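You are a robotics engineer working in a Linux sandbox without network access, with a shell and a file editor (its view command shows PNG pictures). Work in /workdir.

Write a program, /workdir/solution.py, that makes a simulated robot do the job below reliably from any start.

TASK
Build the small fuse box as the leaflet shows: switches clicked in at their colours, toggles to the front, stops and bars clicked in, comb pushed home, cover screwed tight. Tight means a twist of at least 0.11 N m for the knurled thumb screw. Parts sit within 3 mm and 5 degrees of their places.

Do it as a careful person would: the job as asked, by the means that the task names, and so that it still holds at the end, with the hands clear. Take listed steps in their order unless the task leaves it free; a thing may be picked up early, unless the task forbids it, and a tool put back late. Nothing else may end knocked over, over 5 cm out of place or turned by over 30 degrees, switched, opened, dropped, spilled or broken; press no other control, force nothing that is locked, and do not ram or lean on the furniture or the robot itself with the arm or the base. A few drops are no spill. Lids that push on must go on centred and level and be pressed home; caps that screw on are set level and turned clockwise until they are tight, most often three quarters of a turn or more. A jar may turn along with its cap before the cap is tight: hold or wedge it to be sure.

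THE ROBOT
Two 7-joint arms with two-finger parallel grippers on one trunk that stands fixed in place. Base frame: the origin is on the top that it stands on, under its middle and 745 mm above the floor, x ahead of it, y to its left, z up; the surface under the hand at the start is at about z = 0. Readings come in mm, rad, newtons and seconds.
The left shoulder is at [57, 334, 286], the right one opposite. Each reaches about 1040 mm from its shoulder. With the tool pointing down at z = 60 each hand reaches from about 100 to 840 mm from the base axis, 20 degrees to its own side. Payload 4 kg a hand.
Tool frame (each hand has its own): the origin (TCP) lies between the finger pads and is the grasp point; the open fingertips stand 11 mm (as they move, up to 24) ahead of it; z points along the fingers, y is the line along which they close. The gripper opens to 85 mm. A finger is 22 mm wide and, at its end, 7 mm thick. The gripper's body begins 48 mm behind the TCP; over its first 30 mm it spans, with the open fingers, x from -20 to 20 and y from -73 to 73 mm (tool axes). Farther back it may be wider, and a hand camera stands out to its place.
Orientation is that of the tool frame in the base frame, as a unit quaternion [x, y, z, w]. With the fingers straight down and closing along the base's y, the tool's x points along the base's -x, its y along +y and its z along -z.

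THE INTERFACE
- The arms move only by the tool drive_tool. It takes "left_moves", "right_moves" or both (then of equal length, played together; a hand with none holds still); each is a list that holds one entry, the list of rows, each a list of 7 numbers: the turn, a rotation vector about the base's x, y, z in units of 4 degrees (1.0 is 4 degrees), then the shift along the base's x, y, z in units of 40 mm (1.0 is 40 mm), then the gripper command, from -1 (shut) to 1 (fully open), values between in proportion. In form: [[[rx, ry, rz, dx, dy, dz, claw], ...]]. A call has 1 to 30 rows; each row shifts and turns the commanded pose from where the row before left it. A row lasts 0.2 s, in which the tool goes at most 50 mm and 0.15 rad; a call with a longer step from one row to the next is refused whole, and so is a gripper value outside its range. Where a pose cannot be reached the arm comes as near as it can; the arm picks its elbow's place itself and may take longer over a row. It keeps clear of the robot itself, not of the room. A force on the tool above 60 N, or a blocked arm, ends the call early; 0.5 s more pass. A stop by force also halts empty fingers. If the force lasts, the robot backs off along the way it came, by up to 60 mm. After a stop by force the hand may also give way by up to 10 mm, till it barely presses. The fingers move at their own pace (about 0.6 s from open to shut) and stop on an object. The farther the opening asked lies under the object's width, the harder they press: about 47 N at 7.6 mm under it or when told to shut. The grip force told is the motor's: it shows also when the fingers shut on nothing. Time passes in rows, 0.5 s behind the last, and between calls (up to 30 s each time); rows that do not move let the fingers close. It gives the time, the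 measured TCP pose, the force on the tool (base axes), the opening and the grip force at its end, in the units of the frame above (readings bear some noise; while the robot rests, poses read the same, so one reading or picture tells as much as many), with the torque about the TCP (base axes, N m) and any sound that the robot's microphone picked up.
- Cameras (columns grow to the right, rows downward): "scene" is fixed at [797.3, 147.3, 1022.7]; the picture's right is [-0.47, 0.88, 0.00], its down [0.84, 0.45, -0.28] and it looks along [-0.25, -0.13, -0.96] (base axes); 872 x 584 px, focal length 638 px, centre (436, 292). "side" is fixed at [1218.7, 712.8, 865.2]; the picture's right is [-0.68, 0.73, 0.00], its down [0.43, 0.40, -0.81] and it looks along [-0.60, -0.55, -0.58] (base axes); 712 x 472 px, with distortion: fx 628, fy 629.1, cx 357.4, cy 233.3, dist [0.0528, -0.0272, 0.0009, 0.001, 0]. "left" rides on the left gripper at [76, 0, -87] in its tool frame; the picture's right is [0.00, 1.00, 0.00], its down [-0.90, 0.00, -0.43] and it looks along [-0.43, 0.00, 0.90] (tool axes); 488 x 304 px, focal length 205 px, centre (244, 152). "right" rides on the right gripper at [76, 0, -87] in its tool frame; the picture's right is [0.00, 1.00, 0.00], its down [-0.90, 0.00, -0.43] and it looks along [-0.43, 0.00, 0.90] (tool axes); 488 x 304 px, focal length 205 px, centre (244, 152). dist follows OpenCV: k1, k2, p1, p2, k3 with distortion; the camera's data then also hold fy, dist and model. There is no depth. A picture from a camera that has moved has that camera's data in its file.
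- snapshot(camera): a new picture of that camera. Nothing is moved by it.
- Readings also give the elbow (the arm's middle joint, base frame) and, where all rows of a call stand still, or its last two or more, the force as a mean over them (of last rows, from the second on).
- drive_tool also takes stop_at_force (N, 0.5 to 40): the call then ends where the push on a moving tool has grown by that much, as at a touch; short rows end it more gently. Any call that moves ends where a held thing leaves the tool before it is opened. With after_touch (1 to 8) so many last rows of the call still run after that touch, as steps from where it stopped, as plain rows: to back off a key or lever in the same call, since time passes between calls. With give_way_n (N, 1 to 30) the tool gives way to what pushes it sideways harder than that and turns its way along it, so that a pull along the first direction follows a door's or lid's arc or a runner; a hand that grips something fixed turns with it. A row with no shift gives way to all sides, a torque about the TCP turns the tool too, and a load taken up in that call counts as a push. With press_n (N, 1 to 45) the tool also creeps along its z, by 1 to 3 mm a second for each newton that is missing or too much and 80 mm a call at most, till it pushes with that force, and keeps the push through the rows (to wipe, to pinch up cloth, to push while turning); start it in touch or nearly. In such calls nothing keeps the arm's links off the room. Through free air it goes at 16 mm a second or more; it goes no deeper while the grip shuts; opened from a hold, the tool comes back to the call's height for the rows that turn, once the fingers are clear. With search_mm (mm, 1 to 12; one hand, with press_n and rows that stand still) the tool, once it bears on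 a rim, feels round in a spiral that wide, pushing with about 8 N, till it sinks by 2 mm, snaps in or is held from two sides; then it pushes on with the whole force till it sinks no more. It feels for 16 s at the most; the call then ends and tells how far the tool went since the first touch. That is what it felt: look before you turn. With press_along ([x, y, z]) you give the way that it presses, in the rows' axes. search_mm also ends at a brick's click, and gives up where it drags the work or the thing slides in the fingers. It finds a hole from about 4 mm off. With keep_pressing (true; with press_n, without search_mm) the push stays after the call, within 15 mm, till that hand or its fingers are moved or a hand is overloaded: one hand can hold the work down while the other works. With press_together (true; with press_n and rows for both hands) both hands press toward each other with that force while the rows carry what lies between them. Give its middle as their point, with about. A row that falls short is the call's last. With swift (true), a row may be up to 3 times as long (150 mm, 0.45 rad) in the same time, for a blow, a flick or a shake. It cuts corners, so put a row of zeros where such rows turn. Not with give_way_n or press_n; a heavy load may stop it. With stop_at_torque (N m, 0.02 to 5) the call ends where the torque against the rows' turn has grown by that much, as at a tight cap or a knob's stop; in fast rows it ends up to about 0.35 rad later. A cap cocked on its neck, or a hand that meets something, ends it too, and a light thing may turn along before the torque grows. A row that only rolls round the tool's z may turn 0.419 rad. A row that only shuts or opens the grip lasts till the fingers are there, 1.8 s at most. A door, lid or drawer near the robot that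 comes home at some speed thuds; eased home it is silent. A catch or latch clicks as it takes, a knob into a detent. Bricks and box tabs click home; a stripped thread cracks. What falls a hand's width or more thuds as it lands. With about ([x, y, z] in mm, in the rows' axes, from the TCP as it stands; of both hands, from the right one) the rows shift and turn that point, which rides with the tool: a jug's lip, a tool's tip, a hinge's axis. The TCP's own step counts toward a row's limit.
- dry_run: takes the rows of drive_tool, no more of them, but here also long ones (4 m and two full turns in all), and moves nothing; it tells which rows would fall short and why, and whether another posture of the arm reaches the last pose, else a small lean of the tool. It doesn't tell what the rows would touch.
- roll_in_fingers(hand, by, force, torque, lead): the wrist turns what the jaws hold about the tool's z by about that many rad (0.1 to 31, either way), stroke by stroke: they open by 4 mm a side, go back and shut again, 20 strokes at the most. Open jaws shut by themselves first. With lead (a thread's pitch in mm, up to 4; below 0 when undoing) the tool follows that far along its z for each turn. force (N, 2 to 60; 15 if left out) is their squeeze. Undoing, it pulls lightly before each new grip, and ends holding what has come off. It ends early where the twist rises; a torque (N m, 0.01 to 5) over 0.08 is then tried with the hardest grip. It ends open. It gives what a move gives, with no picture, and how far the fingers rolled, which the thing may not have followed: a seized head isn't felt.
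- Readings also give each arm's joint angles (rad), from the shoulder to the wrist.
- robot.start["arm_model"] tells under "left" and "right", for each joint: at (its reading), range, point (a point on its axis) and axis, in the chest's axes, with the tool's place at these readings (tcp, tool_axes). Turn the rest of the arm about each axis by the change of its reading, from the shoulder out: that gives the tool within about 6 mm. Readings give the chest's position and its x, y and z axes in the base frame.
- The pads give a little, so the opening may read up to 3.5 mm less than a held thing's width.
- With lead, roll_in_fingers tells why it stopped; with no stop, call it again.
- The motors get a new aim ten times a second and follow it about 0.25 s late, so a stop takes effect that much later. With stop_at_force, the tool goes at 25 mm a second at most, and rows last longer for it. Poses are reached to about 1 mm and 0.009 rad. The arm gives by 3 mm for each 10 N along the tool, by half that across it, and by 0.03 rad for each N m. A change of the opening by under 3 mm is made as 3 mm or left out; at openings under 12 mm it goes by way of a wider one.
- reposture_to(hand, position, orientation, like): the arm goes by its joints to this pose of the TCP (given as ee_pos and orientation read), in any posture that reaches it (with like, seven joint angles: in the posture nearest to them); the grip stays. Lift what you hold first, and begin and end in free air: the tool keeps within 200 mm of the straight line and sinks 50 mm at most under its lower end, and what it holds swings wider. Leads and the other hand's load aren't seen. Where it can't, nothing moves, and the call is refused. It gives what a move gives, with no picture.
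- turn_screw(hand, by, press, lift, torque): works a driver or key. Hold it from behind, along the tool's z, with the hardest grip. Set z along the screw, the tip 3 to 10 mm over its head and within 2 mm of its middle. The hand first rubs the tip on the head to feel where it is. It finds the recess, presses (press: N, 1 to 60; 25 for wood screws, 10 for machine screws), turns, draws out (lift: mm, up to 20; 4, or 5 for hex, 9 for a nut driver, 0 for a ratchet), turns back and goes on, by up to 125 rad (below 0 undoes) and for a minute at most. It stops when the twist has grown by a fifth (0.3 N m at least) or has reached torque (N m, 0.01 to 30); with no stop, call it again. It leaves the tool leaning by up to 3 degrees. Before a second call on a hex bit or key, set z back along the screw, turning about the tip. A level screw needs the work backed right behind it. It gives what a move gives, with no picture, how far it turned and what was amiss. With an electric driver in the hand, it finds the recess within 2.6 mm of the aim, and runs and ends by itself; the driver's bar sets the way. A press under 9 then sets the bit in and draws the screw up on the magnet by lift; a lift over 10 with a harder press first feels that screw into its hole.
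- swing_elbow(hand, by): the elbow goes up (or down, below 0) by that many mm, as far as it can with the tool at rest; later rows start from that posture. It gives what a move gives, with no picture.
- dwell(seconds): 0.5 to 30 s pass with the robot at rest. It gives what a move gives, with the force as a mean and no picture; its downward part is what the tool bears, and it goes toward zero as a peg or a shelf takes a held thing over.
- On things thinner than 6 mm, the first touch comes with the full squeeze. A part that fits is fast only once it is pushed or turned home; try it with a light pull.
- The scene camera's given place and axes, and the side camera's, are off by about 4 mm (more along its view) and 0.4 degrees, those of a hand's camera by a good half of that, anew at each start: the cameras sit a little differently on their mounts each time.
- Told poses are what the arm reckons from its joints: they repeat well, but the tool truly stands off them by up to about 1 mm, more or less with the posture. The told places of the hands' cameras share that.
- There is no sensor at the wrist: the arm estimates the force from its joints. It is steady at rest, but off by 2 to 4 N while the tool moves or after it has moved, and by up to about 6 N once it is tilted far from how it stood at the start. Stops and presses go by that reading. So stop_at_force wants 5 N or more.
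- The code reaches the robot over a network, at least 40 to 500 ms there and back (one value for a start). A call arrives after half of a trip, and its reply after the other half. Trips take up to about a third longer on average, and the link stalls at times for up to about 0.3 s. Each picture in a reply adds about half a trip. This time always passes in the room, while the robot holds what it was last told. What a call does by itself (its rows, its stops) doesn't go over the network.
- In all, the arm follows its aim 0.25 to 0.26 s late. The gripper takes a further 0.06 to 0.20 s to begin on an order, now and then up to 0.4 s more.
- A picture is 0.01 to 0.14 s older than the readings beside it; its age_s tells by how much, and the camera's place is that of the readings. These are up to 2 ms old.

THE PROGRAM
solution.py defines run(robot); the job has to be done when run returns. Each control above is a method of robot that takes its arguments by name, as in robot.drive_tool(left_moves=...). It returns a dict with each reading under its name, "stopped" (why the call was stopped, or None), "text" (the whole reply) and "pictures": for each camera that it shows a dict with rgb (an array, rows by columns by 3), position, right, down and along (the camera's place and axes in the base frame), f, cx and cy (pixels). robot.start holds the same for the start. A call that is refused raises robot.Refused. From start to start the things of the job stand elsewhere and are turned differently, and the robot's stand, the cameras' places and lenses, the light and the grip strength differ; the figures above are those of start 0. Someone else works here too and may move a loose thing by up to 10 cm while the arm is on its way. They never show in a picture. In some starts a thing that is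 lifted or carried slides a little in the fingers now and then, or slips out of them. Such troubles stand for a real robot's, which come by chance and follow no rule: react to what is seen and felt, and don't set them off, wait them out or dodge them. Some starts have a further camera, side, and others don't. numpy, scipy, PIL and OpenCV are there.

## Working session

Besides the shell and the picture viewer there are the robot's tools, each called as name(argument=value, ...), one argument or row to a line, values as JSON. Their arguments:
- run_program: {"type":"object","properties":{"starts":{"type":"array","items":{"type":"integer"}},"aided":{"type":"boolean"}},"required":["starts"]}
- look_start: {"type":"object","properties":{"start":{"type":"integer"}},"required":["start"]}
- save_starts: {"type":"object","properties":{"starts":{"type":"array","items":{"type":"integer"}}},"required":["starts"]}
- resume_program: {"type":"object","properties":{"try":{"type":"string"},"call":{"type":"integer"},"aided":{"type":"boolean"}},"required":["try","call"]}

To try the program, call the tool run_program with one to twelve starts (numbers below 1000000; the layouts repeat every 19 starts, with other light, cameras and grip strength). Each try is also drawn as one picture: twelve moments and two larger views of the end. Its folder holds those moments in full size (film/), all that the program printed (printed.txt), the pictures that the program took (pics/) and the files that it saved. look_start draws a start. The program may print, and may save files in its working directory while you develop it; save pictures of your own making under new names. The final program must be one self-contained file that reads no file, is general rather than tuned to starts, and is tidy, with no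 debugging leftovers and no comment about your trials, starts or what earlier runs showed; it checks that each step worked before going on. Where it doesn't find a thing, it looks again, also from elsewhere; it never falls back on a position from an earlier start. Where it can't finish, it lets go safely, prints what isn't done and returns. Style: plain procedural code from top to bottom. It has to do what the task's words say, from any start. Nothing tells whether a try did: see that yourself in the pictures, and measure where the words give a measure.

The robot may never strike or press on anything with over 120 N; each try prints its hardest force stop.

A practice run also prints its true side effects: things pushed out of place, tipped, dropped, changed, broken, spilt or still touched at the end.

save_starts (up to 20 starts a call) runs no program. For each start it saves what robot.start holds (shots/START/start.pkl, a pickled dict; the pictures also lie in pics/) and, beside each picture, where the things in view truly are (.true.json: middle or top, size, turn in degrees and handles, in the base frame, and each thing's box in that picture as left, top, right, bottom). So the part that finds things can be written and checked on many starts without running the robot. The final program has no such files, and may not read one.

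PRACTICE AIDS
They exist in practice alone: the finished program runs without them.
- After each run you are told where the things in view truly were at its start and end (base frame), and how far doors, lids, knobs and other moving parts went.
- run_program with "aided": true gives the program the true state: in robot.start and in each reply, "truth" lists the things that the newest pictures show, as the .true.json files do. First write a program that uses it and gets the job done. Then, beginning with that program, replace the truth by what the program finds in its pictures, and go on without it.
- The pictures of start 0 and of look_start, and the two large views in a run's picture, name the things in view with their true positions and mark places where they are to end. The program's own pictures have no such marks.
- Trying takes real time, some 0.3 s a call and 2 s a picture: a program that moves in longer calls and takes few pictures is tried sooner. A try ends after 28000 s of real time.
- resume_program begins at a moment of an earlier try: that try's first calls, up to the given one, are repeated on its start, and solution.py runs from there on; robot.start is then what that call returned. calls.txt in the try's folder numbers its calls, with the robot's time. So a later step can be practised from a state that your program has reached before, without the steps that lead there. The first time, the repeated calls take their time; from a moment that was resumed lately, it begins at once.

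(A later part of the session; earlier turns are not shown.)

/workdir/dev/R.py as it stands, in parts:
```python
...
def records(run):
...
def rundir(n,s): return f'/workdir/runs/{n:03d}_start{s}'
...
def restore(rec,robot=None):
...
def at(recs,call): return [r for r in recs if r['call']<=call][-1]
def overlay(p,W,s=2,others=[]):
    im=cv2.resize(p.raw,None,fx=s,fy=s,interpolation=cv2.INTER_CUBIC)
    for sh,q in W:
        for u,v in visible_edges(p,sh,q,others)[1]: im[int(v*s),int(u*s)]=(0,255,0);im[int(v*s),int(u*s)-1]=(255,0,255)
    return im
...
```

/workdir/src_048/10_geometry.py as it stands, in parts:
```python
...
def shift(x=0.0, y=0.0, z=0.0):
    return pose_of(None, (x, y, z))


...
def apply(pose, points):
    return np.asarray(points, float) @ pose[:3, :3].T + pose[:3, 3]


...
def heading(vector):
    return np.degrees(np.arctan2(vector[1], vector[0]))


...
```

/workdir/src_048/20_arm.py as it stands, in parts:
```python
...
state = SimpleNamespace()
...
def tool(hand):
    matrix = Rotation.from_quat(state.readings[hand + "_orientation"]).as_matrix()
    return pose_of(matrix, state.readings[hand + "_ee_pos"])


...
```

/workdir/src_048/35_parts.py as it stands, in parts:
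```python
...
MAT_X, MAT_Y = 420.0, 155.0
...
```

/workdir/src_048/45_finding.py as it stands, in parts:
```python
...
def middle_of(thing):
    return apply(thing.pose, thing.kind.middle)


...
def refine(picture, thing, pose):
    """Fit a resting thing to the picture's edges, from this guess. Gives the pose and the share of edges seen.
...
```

View /workdir/runs/052_start1007/film.png

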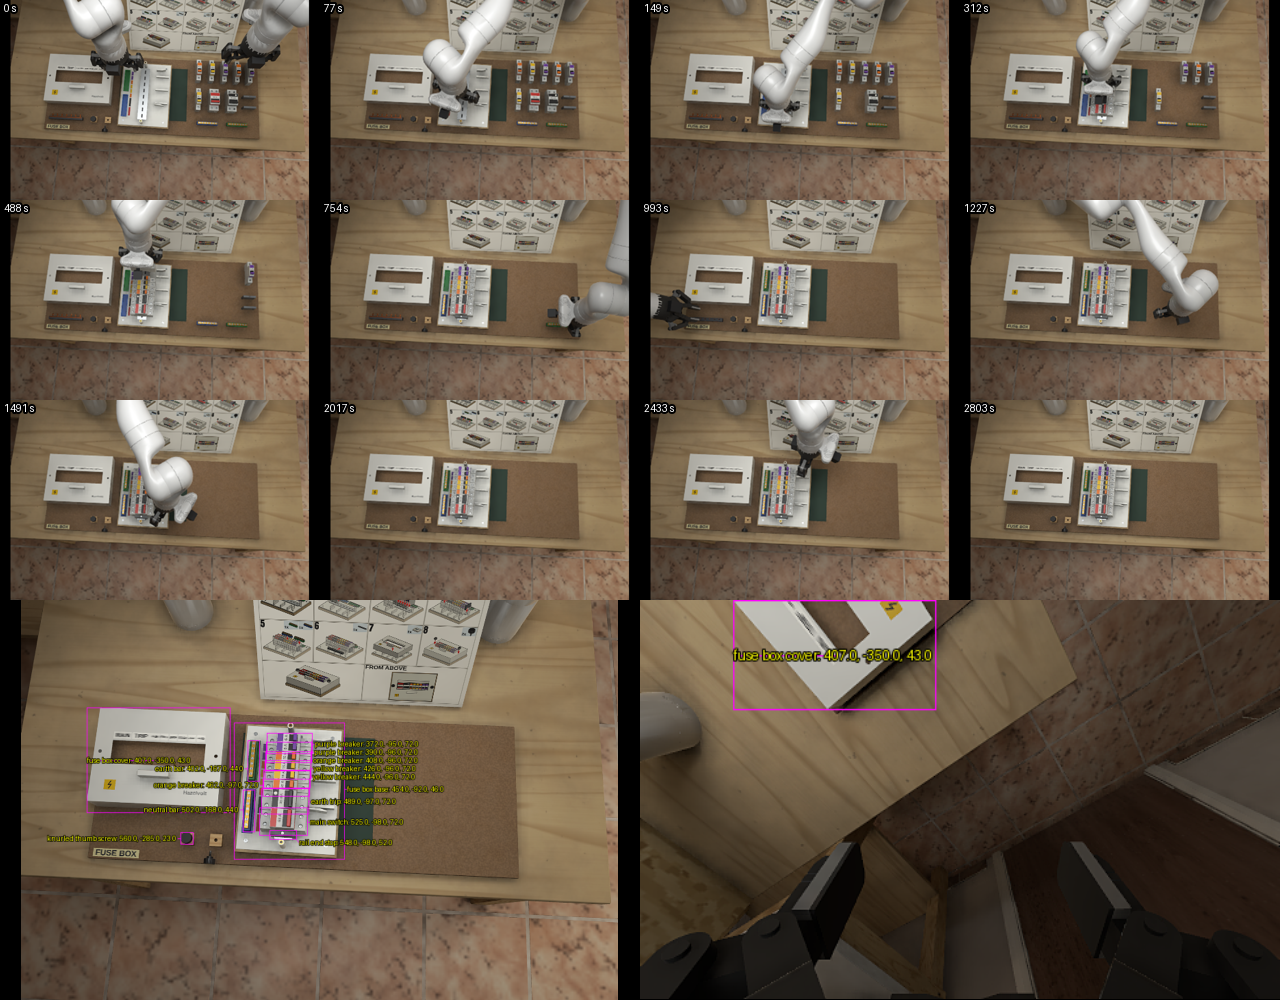

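```bash
cd /workdir; ls runs/052_start1007/pics | awk -F_ '{print}' | grep png | sed -n '1,400p' | tr '\n' ' ' | tail -c 1500; echo; cat dev/R.py; grep -n "rests" src/*.py | cut -c1-200
```

```text
66_left.png 372_left.png 377_left.png 384_left.png 389_left.png 395_left.png 406_left.png 411_left.png 418_left.png 423_left.png 428_left.png 433_left.png 444_left.png 449_left.png 455_left.png 462_left.png 468_left.png 472_left.png 485_left.png 491_left.png 497_left.png 509_scene.png 512_left.png 518_left.png 524_left.png 529_left.png 534_left.png 547_left.png 556_right.png 563_right.png 575_scene.png 580_right.png 586_right.png 592_right.png 597_right.png 600_right.png 607_right.png 614_right.png 619_right.png 624_right.png 628_right.png 632_right.png 638_right.png 641_right.png 644_right.png 648_right.png 654_right.png 661_right.png 677_right.png 683_right.png 688_right.png 693_right.png 698_right.png 703_right.png 708_right.png 713_right.png 718_right.png 721_right.png 727_right.png 730_right.png 735_right.png 740_scene.png 746_right.png 749_right.png 753_right.png 759_right.png 764_right.png 769_right.png 775_right.png 780_right.png 785_right.png 794_left.png 799_left.png 802_left.png 812_right.png 815_right.png 820_right.png 829_left.png 834_left.png 839_left.png 847_right.png 852_right.png 856_right.png 862_scene.png 868_right.png 871_right.png 874_right.png 880_right.png 885_right.png 890_right.png 897_right.png 901_right.png 904_right.png 914_left.png 918_left.png 923_left.png 932_right.png 937_right.png 942_right.png 950_left.png 953_left.png 956_left.png 965_right.png 969_right.png 972_right.png 977_right.png 982_right.png 987_right.png 992_right.png 995_right.png 
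"""offline replay from dump.pkl"""
from D import *
import time
def records(run):
    out=[]
    with open(run+'/dump.pkl','rb') as f:
        while True:
            try: out.append(pickle.load(f))
            except EOFError: break
    if 'leaflet' not in out[-1]:
        if not os.path.exists(run+'/leaflet.pkl'):
            sc=[r for r in out if r['camera']=='scene'];p=restore(sc[0]);state.mount['scene']=out[-1]['mount']['scene'];state.bench=out[-1]['bench']
            pickle.dump(find_leaflet(p),open(run+'/leaflet.pkl','wb'))
        q=pickle.load(open(run+'/leaflet.pkl','rb'))
        for r in out: r['leaflet']=q
    return out
def rundir(n,s): return f'/workdir/runs/{n:03d}_start{s}'
_kinds={}
def restore(rec,robot=None):
    if robot is None: robot=SimpleNamespace(start=pickle.load(open('/workdir/shots/0/start.pkl','rb')))
    take_over(robot)
    state.readings.update(rec['readings']); state.calls=rec['call']
    state.leads=[]
    state.mount,state.mat_tones,state.bench,state.lens=dict(rec['mount']),dict(rec['mat_tones']),rec['bench'],rec['lens']
    state.width,state.aim,state.built=dict(rec['width']),dict(rec['aim']),list(rec['built'])
    state.things=[SimpleNamespace(**{'former':[],'clarity':0.0,**t},kind=KINDS[t['name']],views=[]) for t in rec['things']];state.base=state.things[0]
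    for t in state.things:
        if hasattr(t,'grip') and not hasattr(t.grip,'cost'): t.grip.cost=0
    state.held=([t for t,h in zip(state.things,rec['held']) if h]+[None])[0]
    key=len(rec['built'])
    if key:
        if key not in _kinds: _kinds[key]=built_kind(KINDS['base'].blocks+[(seat@p,*r) for n,seat in rec['built'] for p,*r in KINDS[n].blocks])
        state.base.kind=_kinds[key]
    state.leaflet=rec.get('leaflet')
    data=dict(rec['data'],rgb=cv2.imdecode(rec['jpg'],1))
    p=picture_of(data,rec['camera']);p.raw=data['rgb'];return p
def at(recs,call): return [r for r in recs if r['call']<=call][-1]
def overlay(p,W,s=2,others=[]):
    im=cv2.resize(p.raw,None,fx=s,fy=s,interpolation=cv2.INTER_CUBIC)
    for sh,q in W:
        for u,v in visible_edges(p,sh,q,others)[1]: im[int(v*s),int(u*s)]=(0,255,0);im[int(v*s),int(u*s)-1]=(255,0,255)
    return im
def log(*words):
    print(" ".join(f"{w:.2f}" if isinstance(w,(float,np.floating)) else np.array2string(w,precision=1,suppress_small=True,separator=",").replace(" ","") if isinstance(w,np.ndarray) else str(w) for w in words))
import L; L.log=log
src/35_parts.py:193:def kind_of(blocks, rests=(), period=360, step=4.0, points=700, grips=()):
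src/35_parts.py:201:    rests = [shift(z=np.abs(rest[2, :3]) @ (high - middle)) @ rest for rest in [np.eye(4), *rests]]
src/35_parts.py:204:    return SimpleNamespace(blocks=blocks, shape=shape, middle=middle, size=high - low, rests=rests, period=period,
src/40_pictures.py:140:    """Poses worth a closer look for a kind of thing that rests with its middle over one of the spots."""
src/40_pictures.py:142:    for rest in [rest for rest in kind.rests if 2 * rest[2, 3] < TALL]:
src/45_finding.py:151:    for rest in kind.rests if picture.camera in HANDS else ():
src/45_finding.py:156:    if len(fits) > 1: log("  rests", *[f"{pose[2, :3].round().astype(int)}:{share:.2f}/{score:.2f}" for (pose, share), score in zip(fits, scores)])  #DBG
src/45_finding.py:239:    level = np.array([about_z(angle) @ placed(rest, 0) for rest in kind.rests for angle in range(0, 360, 10)])
src/45_finding.py:264:    poses = moved_about(kind.rests, spots, np.arange(0, 360, 10)) @ back
src/45_finding.py:300:        rests = clearance(ground, apply(pose, kind.outline)) < 20 and not is_buried(kind, pose)
src/45_finding.py:301:        return (share + like) * (like > 0 and rests), share, pose
src/50_planning.py:76:                  for angle in range(0, 360, 45) for rest in kind.rests]
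```

```bash
cd /workdir; cat src/45_finding.py
```

```text
# ---------------------------------------------------------------- finding things

LEAST_LIKENESS, FAINT_SHARE, LEAST_SHARE, SURE_SHARE = 0.1, 0.4, 0.5, 0.6
SLIM = 5e4  # mm3 of the box round a thing
NEAREST = 150.0  # the hands can't work any closer to the robot's axis
AHEAD = shift(450, 0, TABLE_TOP)  # the middle of where they can
ANY_WAY_UP = np.array([pose_of(matrix) for matrix in Rotation.random(1200, 0).as_matrix()])


def items_of(things):
    return [(thing.kind.shape, thing.pose) for thing in things if thing.pose is not None]


def surroundings(*left_out):
    """All that is known to stand on the table, as (shape, pose) pairs."""
    things = [thing for thing in state.things if not any(thing is one for one in left_out)]
    pedestals = [(PEDESTAL, shift(*state.arms[hand].shoulder[:2])) for hand in HANDS]
    fixed = [(KINDS["bench"].shape, state.bench), (FLOOR, state.bench), (EASEL, state.leaflet)]
    return items_of(things) + fixed + pedestals


def middle_of(thing):
    return apply(thing.pose, thing.kind.middle)


def likeness(picture, kind, pose):
    """The share of its pixels that a thing at this pose explains."""
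    explained, filled = support(picture, kind.surface, pose[None])
    return explained[0] / (filled[0] + 30)


def is_buried(kind, pose):
    """Whether much of a thing at this pose would be inside the base and what is built on it."""
    points, base = apply(pose, kind.outline), items_of([state.base])
    return bool(base) and np.mean(points[:, 2] < height_at(height_map(base), points) - 3) > 0.4


def likely_bench(picture, mat_tones):
    """Where the mat would best stand out from the table if it looked like this: how clearly, and its pose."""
    balance(picture, mat_tones)
    kind, contrast = KINDS["bench"], (picture.misfit[TABLE] - picture.misfit[MAT]) // 4
    picture.misfit[:] = picture.known = 0 * contrast
    picture.misfit[MAT], picture.misfit[TABLE] = -contrast, 4 * contrast
    picture.distance = np.full(len(contrast), 1e4, np.float32)
    poses = moved_about([AHEAD], grid(250, 300, 12), np.arange(0, 180, 5))
    pose = best_guess(picture, kind, poses[np.argsort(-merit([picture], kind, poses, 16))[:1000]])[1]
    found, picture.misfit = likeness(picture, kind, pose), None
    return found, pose


def find_bench(picture):
    """The mat's pose, with y towards the leaflet behind it; None where the picture shows no mat.

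    Of what lies ahead, mat and table are the warmer half, and the mat is the darker of the two.
    """
    pixels = project(picture, apply(AHEAD, grid(250, 400, 8) @ np.eye(2, 3))).astype(int).clip(0, picture.size - 1)
    tones = tones_of(picture.rgb[pixels[:, 1], pixels[:, 0]])
    warm = tones[tones[:, 1:].sum(axis=1) >= np.median(tones[:, 1:].sum(axis=1))]
    darker = np.r_[np.percentile(warm[:, 0], 25), np.median(warm[:, 1:], axis=0)]
    found, pose = max((likely_bench(picture, darker + [more, 0.01, -0.01]) for more in (-0.08, 0.16, 0.04)),
                      key=lambda pair: pair[0])
    log("bench", pose[:3, 3], heading(pose[:3, 0]), found)  #DBG
    if found < 0.02:
        return None
    pose = pose if pose[:3, 1] @ pose[:3, 3] < 0 else pose @ about_z(180)
    return fit([picture], shape_of(bench_blocks()[:1]), pose, [10, 10, 0.1, 0.01, 0.01, 2], [], reaches=(8, 6, 4, 2))[0]


def find_leaflet(picture):
    """The pose of the leaflet's foot; where it doesn't show well, it is taken to stand hard behind the mat."""
    kind, nearest = KINDS["leaflet"], state.bench @ shift(y=MAT_Y + 12)
    expect(picture, [(KINDS["bench"].shape, state.bench)])
    poses = moved_about([nearest @ shift(y=30)], grid(180, 40, 10) @ nearest[:2, :2].T, np.arange(-12, 13, 3))
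    poses = poses[np.argsort(-merit([picture], kind, poses, 4))[:900:10]].astype(float)
    pose, share = max((fit([picture], kind.shape, pose, [12, 12, 0.5, 0.5, 0.1, 4], [], None, (12, 10, 8, 6, 4, 3, 2))
                       for pose in poses), key=lambda pair: pair[1])
    log("leaflet", (inverse(state.bench) @ pose)[:2, 3], share)  #DBG
    return pose if share > SURE_SHARE else nearest


def lose(thing):
    """Give up a thing's pose, but remember where it was."""
    if thing.pose is not None:
        thing.last, thing.former = middle_of(thing), [thing.pose]
    thing.pose, thing.views, thing.clarity = None, [], 0.0


def shown(picture, kind, points, size):
    """Round each point: the share of pixels that nothing known explains and that have the colours of this kind."""
    pixels = project(picture, points).astype(int)
    inside = ((pixels >= 0) & (pixels < picture.size)).all(axis=1)
    blur = int(size * picture.focal / np.linalg.norm(points.mean(axis=0) - picture.told[:3, 3])) + 3
    tones = np.unique(kind.shape.colours)
    image = picture.known - picture.misfit[np.r_[tones, tones + len(COLOURS)]].min(axis=0) > 10
    image = cv2.blur(np.float32(image).reshape(picture.size[::-1]), (blur, blur))
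    return image[(pixels * inside[:, None])[:, 1], (pixels * inside[:, None])[:, 0]] * inside


def promising(picture, kind, places):
    """Spots for a thing to rest on, among these places on the mat or table, where the picture shows its colours."""
    floors = surroundings(*[thing for thing in state.things if kind.big or not thing.kind.big])
    places = places[np.hypot(*places.T) > NEAREST]
    spots = np.c_[places, np.maximum(height_at(height_map(floors), places), TABLE_TOP)]
    return spots[(shown(picture, kind, spots + [0, 0, kind.size.min() / 2], kind.size.min()) > 0.3)
                 & (spots[:, 2] < PAD_TOP + 1)]


def is_level(pose):
    return np.abs(pose[2, :3]).max() > 0.99999


def is_tall(thing):
    return np.ptp(apply(thing.pose, thing.kind.outline)[:, 2]) > TALL


def refine(picture, thing, pose):
    """Fit a resting thing to the picture's edges, from this guess. Gives the pose and the share of edges seen.

    A thing that lies askew is fitted together with its earlier views.
    """
    level, others = inverse(pose) @ shift(*apply(pose, thing.kind.middle)), surroundings(thing)
    if thing.views and not is_level(pose):
        pose = fit([picture, *thing.views], thing.kind.shape, pose, [2] * 6, others, None, (3, 2, 1.5), level)[0]
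        return pose, fit([picture], thing.kind.shape, pose, [0.5] * 6, others, None, (2, 1.5), level)[1]
    return fit([picture], thing.kind.shape, pose, [5, 5, 0.3, 0.2, 0.2, 6], others, pivot=level,
               reaches=(6, 4, 3, 2, 1.5, 1.5) if picture.camera in HANDS else (3, 2, 1.5))


def untwisted(kind, pose):
    """The pose of a round thing with its x axis level; that of any other thing as it is."""
    axis = pose[:3, 2]
    across = unit(np.cross(axis, [0, 0, 1] if abs(axis[2]) < 0.99 else [0, 1, 0]))
    return pose_of(np.c_[across, np.cross(axis, across), axis], pose[:3, 3]) if kind.period < 90 else pose


def shows_shank(picture, kind, pose):
    """Whether this would be an upright screw, though something bright stands in the middle of its dark head."""
    if kind is not KINDS["screw"] or pose[2, 2] < 0.9:
        return False
    places = grid(8, 8, 0.5)
    pixels = project(picture, apply(pose @ shift(z=kind.size[2]), places[np.hypot(*places.T) < 8] @ np.eye(2, 3)))
    columns, rows = pixels.astype(int).clip(0, picture.size - 1).T
    usual, brightest = np.percentile(tones_of(picture.rgb[rows, columns])[:, 0], [30, 97])
    return brightest - usual > 0.35


def refine_each_rest(picture, thing, pose, poses):
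    """Refine a guess and its rivals among the poses, which rest otherwise in the same place; gives the best."""
    kind, rivals = thing.kind, [pose]
    poses = poses[np.linalg.norm((poses - pose)[:, :2] @ np.r_[kind.middle, 1], axis=1) < 25]
    for rest in kind.rests if picture.camera in HANDS else ():
        if rest[2, :3] @ pose[2, :3] < 0.9:
            rivals.append(best_guess(picture, kind, poses[poses[:, 2, :3] @ rest[2, :3] > 0.9][:100], 2)[1])
    fits = [refine(picture, thing, rival) for rival in rivals if rival is not None]
    scores = [share + likeness(picture, kind, pose) - 0.5 * shows_shank(picture, kind, pose) for pose, share in fits]
    if len(fits) > 1: log("  rests", *[f"{pose[2, :3].round().astype(int)}:{share:.2f}/{score:.2f}" for (pose, share), score in zip(fits, scores)])  #DBG
    return fits[np.argmax(scores) if max(scores) > scores[0] + 0.07 else 0]


def spot(picture, things, region):
    """Search a region (its pose, half length and half width) for these things, the clearest first."""
    frame, half_x, half_y = region
    waiting = {thing.name: [one for one in things if one.name == thing.name] for thing in things}
    poses, best, misses = {}, {}, 0
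    for name, (thing, *_) in waiting.items():
        places = grid(half_x, half_y, thing.kind.step) @ frame[:2, :2].T + frame[:2, 3]
        poses[name] = guesses(picture, thing.kind, promising(picture, thing.kind, places))
        best[name] = np.inf, None, False
    while best and misses < 4 + len(things):
        name = max(best, key=lambda key: best[key][0])
        thing, (_, pose, fresh) = waiting[name][0], best[name]
        if not fresh:
            merits = merit([picture], thing.kind, poses[name], 4)
            poses[name] = poses[name][np.argsort(-merits)[:(merits > 0).sum()]]
            best[name] = (*best_guess(picture, thing.kind, poses[name][:300]), True)
            continue
        if pose is None or likeness(picture, thing.kind, pose) < LEAST_LIKENESS:
            del best[name]
            continue
        fitted, share = refine_each_rest(picture, thing, pose, poses[name])
        if name != "holder" and (share < 0.7 or picture.camera in HANDS): log("  spot", picture.camera, name, apply(fitted, thing.kind.middle), heading(fitted[:3, 0]), "up", fitted[2, 2], "share", share, "like", likeness(picture, thing.kind, pose))  #DBG
        if share > LEAST_SHARE and not is_buried(thing.kind, fitted):
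            thing.pose, thing.clarity = fitted, share + likeness(picture, thing.kind, fitted)
            waiting[name].pop(0)
            expect(picture, items_of([thing]), afresh=False)
        else:
            distance = picture.distance
            expect(picture, [(thing.kind.shape, pose)], afresh=False)
            picture.distance, misses = distance, misses + 1
            state.leads.append((name, apply(pose, thing.kind.middle)))
        best = {key: (*value[:2], False) for key, value in best.items() if waiting[key]}


def spot_missing(picture, volumes=(1e6, SLIM, 1e4, 0)):
    """Search the mat and its borders for the things that have no pose, in groups of falling volume."""
    expect(picture, surroundings())
    for most, least in zip((np.inf, *volumes), volumes):
        things = [thing for thing in state.things if thing.pose is None and least < thing.kind.size.prod() <= most]
        spot(picture, things, (state.bench, MAT_X + 90, MAT_Y + 30))


def heights_over(ground, outline, poses):
    """For each pose, how far the outline stays over the ground."""
    points = np.float32(outline) @ poses[:, :3, :3].transpose(0, 2, 1) + poses[:, None, :3, 3]
    return (points[..., 2] - height_at(ground, points.reshape(-1, 3)).reshape(points.shape[:2])).min(axis=1)


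def likely_middles(pictures, kind, place, ground):
    """Points round a place, spread over several spots, at which the pictures show the colours of this kind."""
    step, middles = 1.5 * kind.step, []
    places = grid(230, 230, step) + place[:2]
    floor = np.maximum(height_at(cv2.erode(ground, np.ones((15, 15), np.uint8)), places), TABLE_TOP)
    points = np.concatenate([np.c_[places, floor + height] for height in
                             np.arange(kind.size.min() / 2, kind.size.max() / 2 + 25, step)])
    scores = sum(np.sqrt(shown(picture, kind, points, size)) for picture in pictures for size in np.sort(kind.size)[1:])
    best = np.argsort(-scores)[:50000]
    points, scores = points[best], scores[best]
    for _ in range(500):
        middles.append(points[scores.argmax()])
        away = np.linalg.norm(points - middles[-1], axis=1)
        scores *= (away > 0) * np.where(away < 0.6 * kind.size.max(), 0.998, 1)
    return np.array(middles)


def climb(pictures, kind, middles, ground):
    """The few different poses, any way up and about these middles, that fit pictures and ground best."""
    random, back = np.random.default_rng(0), np.float32(shift(*-kind.middle))
    firm, few = cv2.erode(ground, np.ones((5, 5), np.uint8)), len(kind.surface.areas) // 60

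    def worth(tried, every):
        outline = kind.outline[::max(every, 3)]
        buried, afloat = [heights_over(floor, outline, tried @ back) for floor in (firm, ground)]
        resting = np.exp(-(np.minimum(buried, 0) / 8) ** 2) * (1 + np.exp(-(np.maximum(afloat, 0) / 5) ** 2))
        worths, possible = np.zeros(len(tried)), resting > 0.2
        if possible.any():
            worths[possible] = merit(pictures, kind, tried[possible] @ back, every) * resting[possible]
        return worths

    level = np.array([about_z(angle) @ placed(rest, 0) for rest in kind.rests for angle in range(0, 360, 10)])
    starts = (moved_about(turns, middle[None], [0]) for turns in (level, ANY_WAY_UP) for middle in middles)
    apart = [*[2 if kind.period < 90 else 0.35] * 2, 0.35, 3 * kind.step]
    poses = np.concatenate([tried[np.argsort(-worth(tried, few))[:5]] for tried in starts])
    for count, every, scales in ((500, few, np.linspace(1, 0.5, 6)), (60, 4, np.linspace(0.8, 0.3, 10)),
                                 (10, 1, np.linspace(0.5, 0.1, 10))):
        waiting, poses = poses[np.argsort(-worth(poses, every))], []
        while len(waiting) and len(poses) < count:
            poses.append(waiting[0])
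            waiting = waiting[(np.abs(waiting - waiting[0]) > apart).any(axis=(1, 2))]
        poses = np.array(poses)
        for scale in scales:
            steps = random.normal(size=(24, 6)) * scale * np.r_[0, np.ones(23)][:, None]
            tried = np.repeat(poses[:, None], 24, axis=1)
            tried[..., :3, :3] = Rotation.from_rotvec(0.17 * steps[:, 3:]).as_matrix() @ tried[..., :3, :3]
            tried[..., :3, 3] += kind.step * steps[:, :3]
            best = worth(tried.reshape(-1, 4, 4), every).reshape(-1, 24).argmax(axis=1)
            poses = tried[np.arange(len(poses)), best]
    return [pose_of(turn(turn_vector(pose)), pose[:3, 3]) @ shift(*-kind.middle) for pose in poses]


def level_guesses(pictures, kind, middle, ground):
    """Poses round the best few in which a thing would rest level near this middle."""
    places, back, best = grid(15, 15, kind.step) + middle[:2], shift(*-kind.middle), []
    spots = np.c_[places, np.maximum(height_at(ground, places), TABLE_TOP)]
    poses = moved_about(kind.rests, spots, np.arange(0, 360, 10)) @ back
    poses = poses[heights_over(cv2.erode(ground, np.ones((5, 5), np.uint8)), kind.outline[::5], poses) > -2.5]
    poses = poses[np.argsort(-merit(pictures, kind, poses, len(kind.surface.areas) // 100))]
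    while len(poses) and len(best) < 3:
        best.append(poses[0] @ shift(*kind.middle))
        poses = poses[~alike(poses, poses[0], kind)]
    poses = moved_about(np.reshape(best, (-1, 4, 4)), grid(3, 3, 3), [-25, 0, 25])
    return [pose_of(turn(turn_vector(pose)), pose[:3, 3]) @ back for pose in poses]


def rolled(kind, pose):
    """The pose rolled about the thing's length in eighths of a turn, and the same end for end."""
    length, across = np.eye(3)[np.argsort(-kind.size)[:2]]
    return [pose @ shift(*kind.middle) @ pose_of(turn(np.pi * end * across) @ turn(np.pi * eighth / 4 * length))
            @ shift(*-kind.middle) for end in (0, 1) for eighth in range(8)]


def laid_flat(kind, pose):
    """The pose set level on the mat or table, where it is nearly that; else the pose as it is."""
    axis, middle = np.abs(pose[2, :3]).argmax(), apply(pose, kind.middle)
    if abs(pose[2, axis]) < 0.996 or apply(pose, kind.outline)[:, 2].min() > PAD_TOP + 2:
        return pose
    pose = pose_of(turn(np.cross(pose[:3, axis], [0, 0, pose[2, axis]])) @ pose[:3, :3], middle) @ shift(*-kind.middle)
    floor = max(TABLE_TOP, height_at(height_map([(KINDS["bench"].shape, state.bench)]), middle[None])[0])
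    return shift(z=floor - apply(pose, kind.outline)[:, 2].min()) @ pose


def spot_tumbled(pictures, thing, place):
    """Search round a place, in pictures from several sides, for a thing that may lie any way up and on anything."""
    kind, others, slim = thing.kind, surroundings(thing), thing.kind.size.prod() < SLIM
    ground = height_map(surroundings(thing, *[one for one in state.things if one.name == "holder"]))

    def fitted(guess):
        pose, share = fit(pictures, kind.shape, guess, [3, 3, 3, 6, 6, 6], others, pivot=shift(*kind.middle))
        like = np.mean([likeness(picture, kind, pose) for picture in pictures])
        if share > 0.45: log("  tumbled", thing.name, apply(pose, kind.middle), "z row", pose[2, :3] * 10, "share", share, "like", like, "over", clearance(ground, apply(pose, kind.outline)))  #DBG
        rests = clearance(ground, apply(pose, kind.outline)) < 20 and not is_buried(kind, pose)
        return (share + like) * (like > 0 and rests), share, pose

    tried = climb(pictures, kind, likely_middles(pictures, kind, place, ground), ground)
    worth, share, pose = max(map(fitted, tried + thing.former), key=lambda found: found[0])
    if share < 0.85:
        tried = rolled(kind, pose)
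        tried += level_guesses(pictures, kind, apply(pose, kind.middle), ground) if slim else []
        worth, share, pose = max(map(fitted, tried), key=lambda found: found[0])
    if worth > thing.clarity and share > (LEAST_SHARE if slim else FAINT_SHARE):
        thing.pose, thing.views, thing.clarity = laid_flat(kind, untwisted(kind, pose)), pictures, worth
        for picture in pictures:
            expect(picture, items_of([thing]), afresh=False)


def locate(hand, thing):
    """Find a thing with a hand's camera: where it is thought to be, or else round about."""
    picture, frame = look(hand), shift(*middle_of(thing))
    if thing.views or is_tall(thing):
        thing.pose, share = refine(picture, thing, thing.pose)
        log("  askew", middle_of(thing), "share", share)  #DBG
        if share > (SURE_SHARE if is_level(thing.pose) else FAINT_SHARE):
            return True
    lose(thing)
    expect(picture, surroundings())
    for reach in (5 * thing.kind.step, 130):
        if thing.pose is None:
            spot(picture, [thing], (frame, reach, reach))
    if thing.name == "screw":
        spot(picture, [one for one in state.things if one.name == "holder" and one.pose is None], (frame, 90, 90))
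    return thing.pose is not None


def likely_changes(picture, pads):
    """The few slides and swings about the pads that would best explain how the held thing looks."""
    thing, found = state.held, []
    changes = np.array([shift(x, 0, z) @ pads @ about_y(angle) @ inverse(pads)
                        for x in range(-9, 10, 3) for z in range(-3, 19, 3) for angle in np.arange(-60, 61, 2.5)])
    changes = changes[np.argsort(-support(picture, thing.kind.surface, tool(thing.hand) @ changes @ thing.taken, 3)[0])]
    while len(found) < 4:
        found.append(changes[0])
        changes = changes[(np.abs(changes @ pads - changes[0] @ pads) > [0.15, 0.15, 0.15, 4]).any(axis=(1, 2))]
    return found


def check_hold(picture):
    """Measure how the held thing sits, as it may slide or swing in the fingers.

    False where it isn't seen, or where it has slid and is too slim for one camera to tell which way.
    """
    thing, here, pads = state.held, tool(state.held.hand), shift(z=fingertip(state.held.grip.width) - 8)
    others, taken = surroundings(), here @ thing.taken

    def fitted(change, slack):
        guess = here @ change @ thing.taken
        pivot = inverse(guess) @ here @ pads
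        return fit([picture], thing.kind.shape, guess, slack, others, None, (3, 2, 1.5, 1.5), pivot)

    firm, share = fitted(np.eye(4), [0.4, 0.7, 0.7, 0.25, 0.3, 0.3])
    fits = [(firm, share + 0.17)]
    if share < 0.7:
        expect(picture, others)
        slides = [shift(z=z) for z in (0, 3, 6, 10, 14)] + [shift(x=x) for x in (-6, -3, 3, 6)]
        fits += [fitted(change, [1.5, 0.7, 1.5, 0.25, 3, 0.3]) for change in slides + likely_changes(picture, pads)]
    pose, share = max(fits, key=lambda pair: pair[1] - 0.004 * sum(gap_between(pair[0], taken)))
    rows = [project(picture, apply(place, thing.kind.outline))[:, 1] for place in (pose, taken)]
    slim, slid = thing.kind.size.prod() < SLIM, np.median(np.abs(rows[0] - rows[1])) > 3
    change = inverse(here) @ pose @ inverse(thing.taken)  #DBG
    log("  hold", change[:3, 3], np.degrees(turn_vector(change)), "share", share, "firm", fits[0][1] - 0.17, "px", np.median(np.abs(rows[0] - rows[1])), "SLID" * int(slid), "w", opening(thing.hand))  #DBG
    if share > LEAST_SHARE:
        thing.hold = inverse(here) @ (firm if slim and not slid else pose)
    return share > LEAST_SHARE and not (slim and slid)


def check_base(picture):
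    """Measure afresh where the base stands with all that is built on it."""
    base, before = state.base, state.base.pose
    if state.held:
        picture.hand.append((state.held.kind.shape, tool(state.held.hand) @ state.held.hold))
    level = shift(*before[:2, 3], PAD_TOP) @ about_z(heading(before[:3, 0]))
    pose, share = fit([picture], base.kind.shape, level, [4, 4, 0.8, 0.2, 0.2, 3], surroundings(base))
    change = inverse(before) @ pose  #DBG
    log("  base", change[:3, 3], np.degrees(turn_vector(change)), "share", share)  #DBG
    base.pose = pose if share > SURE_SHARE else None
    if base.pose is None:
        expect(picture, surroundings())
        spot(picture, [base], (level, 120, 120))
    found = base.pose is not None
    base.pose = base.pose if found else before
    return found
```

```bash
cd /workdir/dev; cat > t70.py <<'E'
from R import *
recs=records(rundir(52,1007))
ims=[]
for c in (605,612,627,633):
    r=at(recs,c); p=restore(r)
    print(c,r['call'],r['camera'],tool('right')[:3,3])
    comb=[t for t in state.things if t.name=='comb'][0]
    W=[(comb.kind.shape, comb.pose)] if comb.pose is not None else ([(comb.kind.shape,tool('right')@comb.hold)] if state.held else [])
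    ims.append(overlay(p,W,1.5) if False else cv2.resize(p.raw,None,fx=1.5,fy=1.5))
im=np.vstack([np.hstack(ims[:2]),np.hstack(ims[2:])])
cv2.imwrite('/workdir/pics/v.png',im[...,::-1])
print(state.bench, MAT_X, MAT_Y)
E
python t70.py; sed -n 150,266p ../src/35_parts.py
```

```text
605 605 right [ 566.5 -392.8   70.6]
612 612 right [ 566.  -392.1  155.5]
627 627 right [528.1 151.1 206.5]
633 633 right [544.2 145.6 137.3]
[[  0.    -1.     0.   451.07]
 [  1.     0.    -0.   -57.67]
 [  0.     0.     1.     5.01]
 [  0.     0.     0.     1.  ]] 420.0 155.0
    return blocks


def grip_of(pose, width, seats, cost=0.0):
    return SimpleNamespace(pose=pose, width=width, seats=seats, cost=cost)


def grips_at(place, closing, width, leans, seats=(), depth=8.0):
    """Ways to hold a thing with the fingertips down to this place, closing along this heading.

    The hand leans about that heading, either way; from the side it reaches so deep beyond the place.
    With the leans named in seats, the thing can be put into its seat.
    """
    grips = []
    for lean in sorted({side * lean for lean in leans for side in (1, -1)}):
        sine, cosine = np.sin(np.radians(lean)), np.cos(np.radians(lean))
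        tips = shift(np.sign(lean) * (11 * abs(cosine) - depth) * (abs(lean) >= 30), 0, 11 * abs(sine)) @ about_y(lean)
        pose = shift(*place) @ about_z(closing - 90) @ tips @ POINT_DOWN @ shift(z=-fingertip(width))
        grips += [grip_of(pose @ about_z(flip), width, abs(lean) in seats) for flip in (0, 180)]
    return grips


@cache
def face_grips(name):
    """All ways to pinch a thing by two opposite faces; the less of them the pads cover, the more a grip costs."""
    surface, grips = surface_points(KINDS[name].shape, 12000), []
    for closing in (np.eye(4), about_z(90), about_x(90)):
        for frame in [closing @ about_y(angle) for angle in range(0, 360, 15)]:
            (x, y, z), facing = apply(inverse(frame), surface.places).T, surface.normals @ frame[:3, 1]
            for aside in (x.max() + x.min() + (np.ptp(x) + 8) * spread(np.ptp(x), 7)) / 2:
                strip = np.abs(x - aside) < 11
                for tip in z[strip].min() + np.array([6, 10, 15, 22]):
                    pads = strip & (z < tip)
                    low, high = y[pads].min(), y[pads].max()
                    faces = pads & (facing < -0.9) & (y < low + 0.5), pads & (facing > 0.9) & (y > high - 0.5)
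                    first, second = [set(zip(x[face] // 2.5, z[face] // 2.5)) for face in faces]
                    area, width = 6.25 * len(first & second), high - low
                    if area > 45 and 4 < width < 81:
                        pose = frame @ shift(aside, (low + high) / 2, tip - fingertip(width))
                        grips += [grip_of(pose @ about_z(flip), width, False, 150 / area) for flip in (0, 180)]
    return grips


def kind_of(blocks, rests=(), period=360, step=4.0, points=700, grips=()):
    """A kind of thing: its shape, the ways it can rest (as poses of its middle), and the ways to hold it.

    Upright, it looks the same after a turn by the period. It is searched for at the given step.
    """
    shape = shape_of(blocks)
    low, high = corners(shape).min(axis=0), corners(shape).max(axis=0)
    middle = (low + high) / 2
    rests = [shift(z=np.abs(rest[2, :3]) @ (high - middle)) @ rest for rest in [np.eye(4), *rests]]
    surface = surface_points(shape, points)
    surface.areas *= np.where(np.isin(surface.colours, [COLOURS.index(colour) for colour, _ in SWITCH_ROW]), 2.5, 1)
    return SimpleNamespace(blocks=blocks, shape=shape, middle=middle, size=high - low, rests=rests, period=period,
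                           step=step, surface=surface, grips=grips, big=high[0] - low[0] > 200,
                           outline=outline_points(shape, step))


def built_kind(blocks):
    """The base with what is built on it; what lies hidden under something is left out of its looks."""
    kind = kind_of(blocks, [], 360, 10.0, 4000)
    tops = height_at(height_map([(kind.shape, np.eye(4))]), kind.surface.places + 2 * kind.surface.normals)
    kind.surface = SimpleNamespace(**{key: column[kind.surface.places[:, 2] > tops - 1]
                                      for key, column in vars(kind.surface).items()})
    return kind


def switch_kind(colour, width):
    grips = grips_at((0, 0, SHOULDER + 2.5), 90, 45, LEANS, [0], 7.2) + grips_at((0, 0, 30), 0, width - 0.4, LEANS)
    for aside in (4, -4) if width < 22 else ():
        grips += grips_at((aside, 0, SHOULDER + 2.5), 90, 45, [0], [0])
    return kind_of(switch_blocks(colour, width), [about_y(90), about_y(-90), about_x(90), about_x(-90)], grips=grips)


def stop_kind():
    grips = grips_at((0, 0, 14), 0, 7.8, LEANS + STEEP) + grips_at((0, 0, 6), 90, 48, LEANS[1:] + STEEP, depth=2.7)
    for aside in (9, -9):
        grips += grips_at((aside, 0, 18.5), 90, 48, [0], [0])
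    return kind_of(stop_blocks(), [about_y(90), about_x(90), about_x(180)], 180, 3.0, grips=grips)


def bar_kind(colour):
    grips = grips_at((0, 0, 13), 90, 7.8, LEANS[:3], [0]) + grips_at((0, 0, 1.3), 0, 80, LEANS + STEEP, depth=5.7)
    return kind_of(bar_blocks(colour), [about_x(90), about_x(180)], 180, grips=grips)


def comb_kind():
    grips = grips_at((0, -5.6, 8.5), 90, 11.8, LEANS[:3], [0]) + grips_at((0, -5.6, 2), 90, 11.8, LEANS[3:6])
    return kind_of(comb_blocks(), [about_x(90), about_x(180), about_y(90), about_y(-90)], grips=grips)


def cover_kind():
    grips = grips_at((0, HANDLE_Y + 3, COVER_TOP + 1.5), 0, 59.5, LEANS[:3], [0])
    for grip in grips:
        grip.seats &= grip.pose[1, 0] > 0  # only from this side does the camera see through the window
    grips += grips_at((0, HANDLE_Y, COVER_TOP + 1.5), 90, 11.5, LEANS[:3])
    return kind_of(cover_blocks(), [], 360, 10.0, 3000, grips)


def screw_kind():
    grips = grips_at((0, 0, 13), 0, 22, LEANS[:2], LEANS) + grips_at((0, 0, 9.5), 0, 22, LEANS[2:], LEANS[:6], 9)
    for lean in (122, 128, 135):
        sine, cosine = np.sin(np.radians(lean)), np.cos(np.radians(lean))
        grips += grips_at((0, 0, 25 - 22 * sine), 0, 22, [lean], depth=-22 * cosine - 2)
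    return kind_of(screw_blocks(), [about_x(90), about_x(180)], FIRST_TURN, 3.0, 400, grips)


LEANS, STEEP = [0, 20, 30, 38, 45, 52, 70, 90], [110, 122, 135]
WRIST_OUTLINE = outline_points(shape_of(wrist_blocks()), 8)
EASEL, PEDESTAL = shape_of(easel_blocks()), shape_of([disc("backdrop", 0, 0, 47, (0, 400))])
FLOOR = shape_of([block("backdrop", (-900, 900), (-900, -MAT_Y - 30), (-1, 0))])
KINDS = {"bench": kind_of(bench_blocks(), [], 180, 16.0, 5000), "base": kind_of(base_blocks(), [], 360, 10.0, 3000),
         "leaflet": kind_of(leaflet_blocks(), [], 360, 10.0, 1500),
         "holder": kind_of(holder_blocks(), [], 90, 3.0, 400), "end stop": stop_kind(), "blue bar": bar_kind("blue"),
         "green bar": bar_kind("green"), "comb": comb_kind(), "cover": cover_kind(), "screw": screw_kind(),
         **{colour + " switch": switch_kind(colour, width) for colour, width in SWITCH_ROW}}
```

View /workdir/pics/v.png

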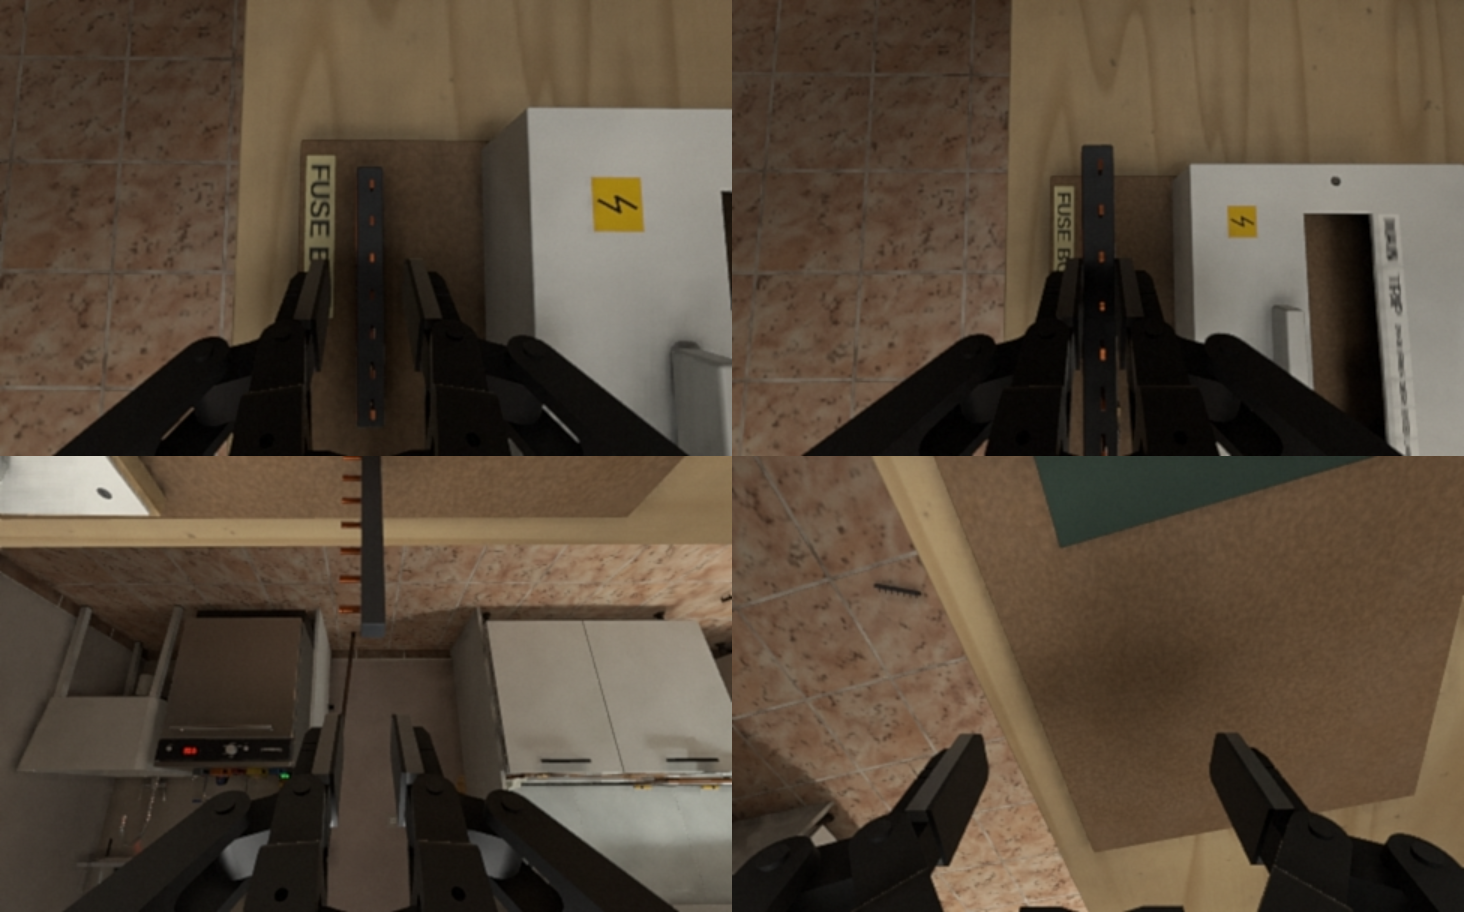

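```bash
cd /workdir/dev; cat > t71.py <<'E'
from R import *
recs=records(rundir(52,1007))
r=at(recs,627); p=restore(r)
comb=[t for t in state.things if t.name=='comb'][0]
print(comb.pose, middle_of(comb), comb.kind.size)
ims=[overlay(p,[(comb.kind.shape,comb.pose)],2)]
for dx in (-8,0,8):
  for dy in (-8,0,8):
    q,s=refine(p,comb,shift(dx,dy)@comb.pose); print(dx,dy,apply(q,comb.kind.middle).round(1),round(heading(q[:3,2]),1),round(s,2))
q,s=refine(p,comb,comb.pose)
ims.append(overlay(p,[(comb.kind.shape,q)],2))
cv2.imwrite('/workdir/pics/v.png',np.hstack([i[:400,300:700] for i in ims])[...,::-1])
E
python t71.py
```

```text
[[  0.     0.    -1.   555.92]
 [ -0.     1.     0.   156.62]
 [  1.     0.     0.    74.8 ]
 [  0.     0.     0.     1.  ]] [548.97 156.59  74.8 ] [131.6  22.9  13.9]
-8 -8 [540.3 149.   74.8] 177.7 0.29
-8 0 [542.5 160.4  74.8] 179.3 0.44
-8 8 [542.7 160.6  74.8] -179.5 0.41
0 -8 [548.8 149.6  74.8] -179.7 0.27
0 0 [548.5 160.5  74.8] 178.2 0.52
0 8 [548.4 160.7  74.8] 179.2 0.52
8 -8 [557.  149.8  74.8] -177.2 0.33
8 0 [554.1 160.6  74.8] 178.1 0.45
8 8 [554.5 160.8  74.8] 179.4 0.47
```

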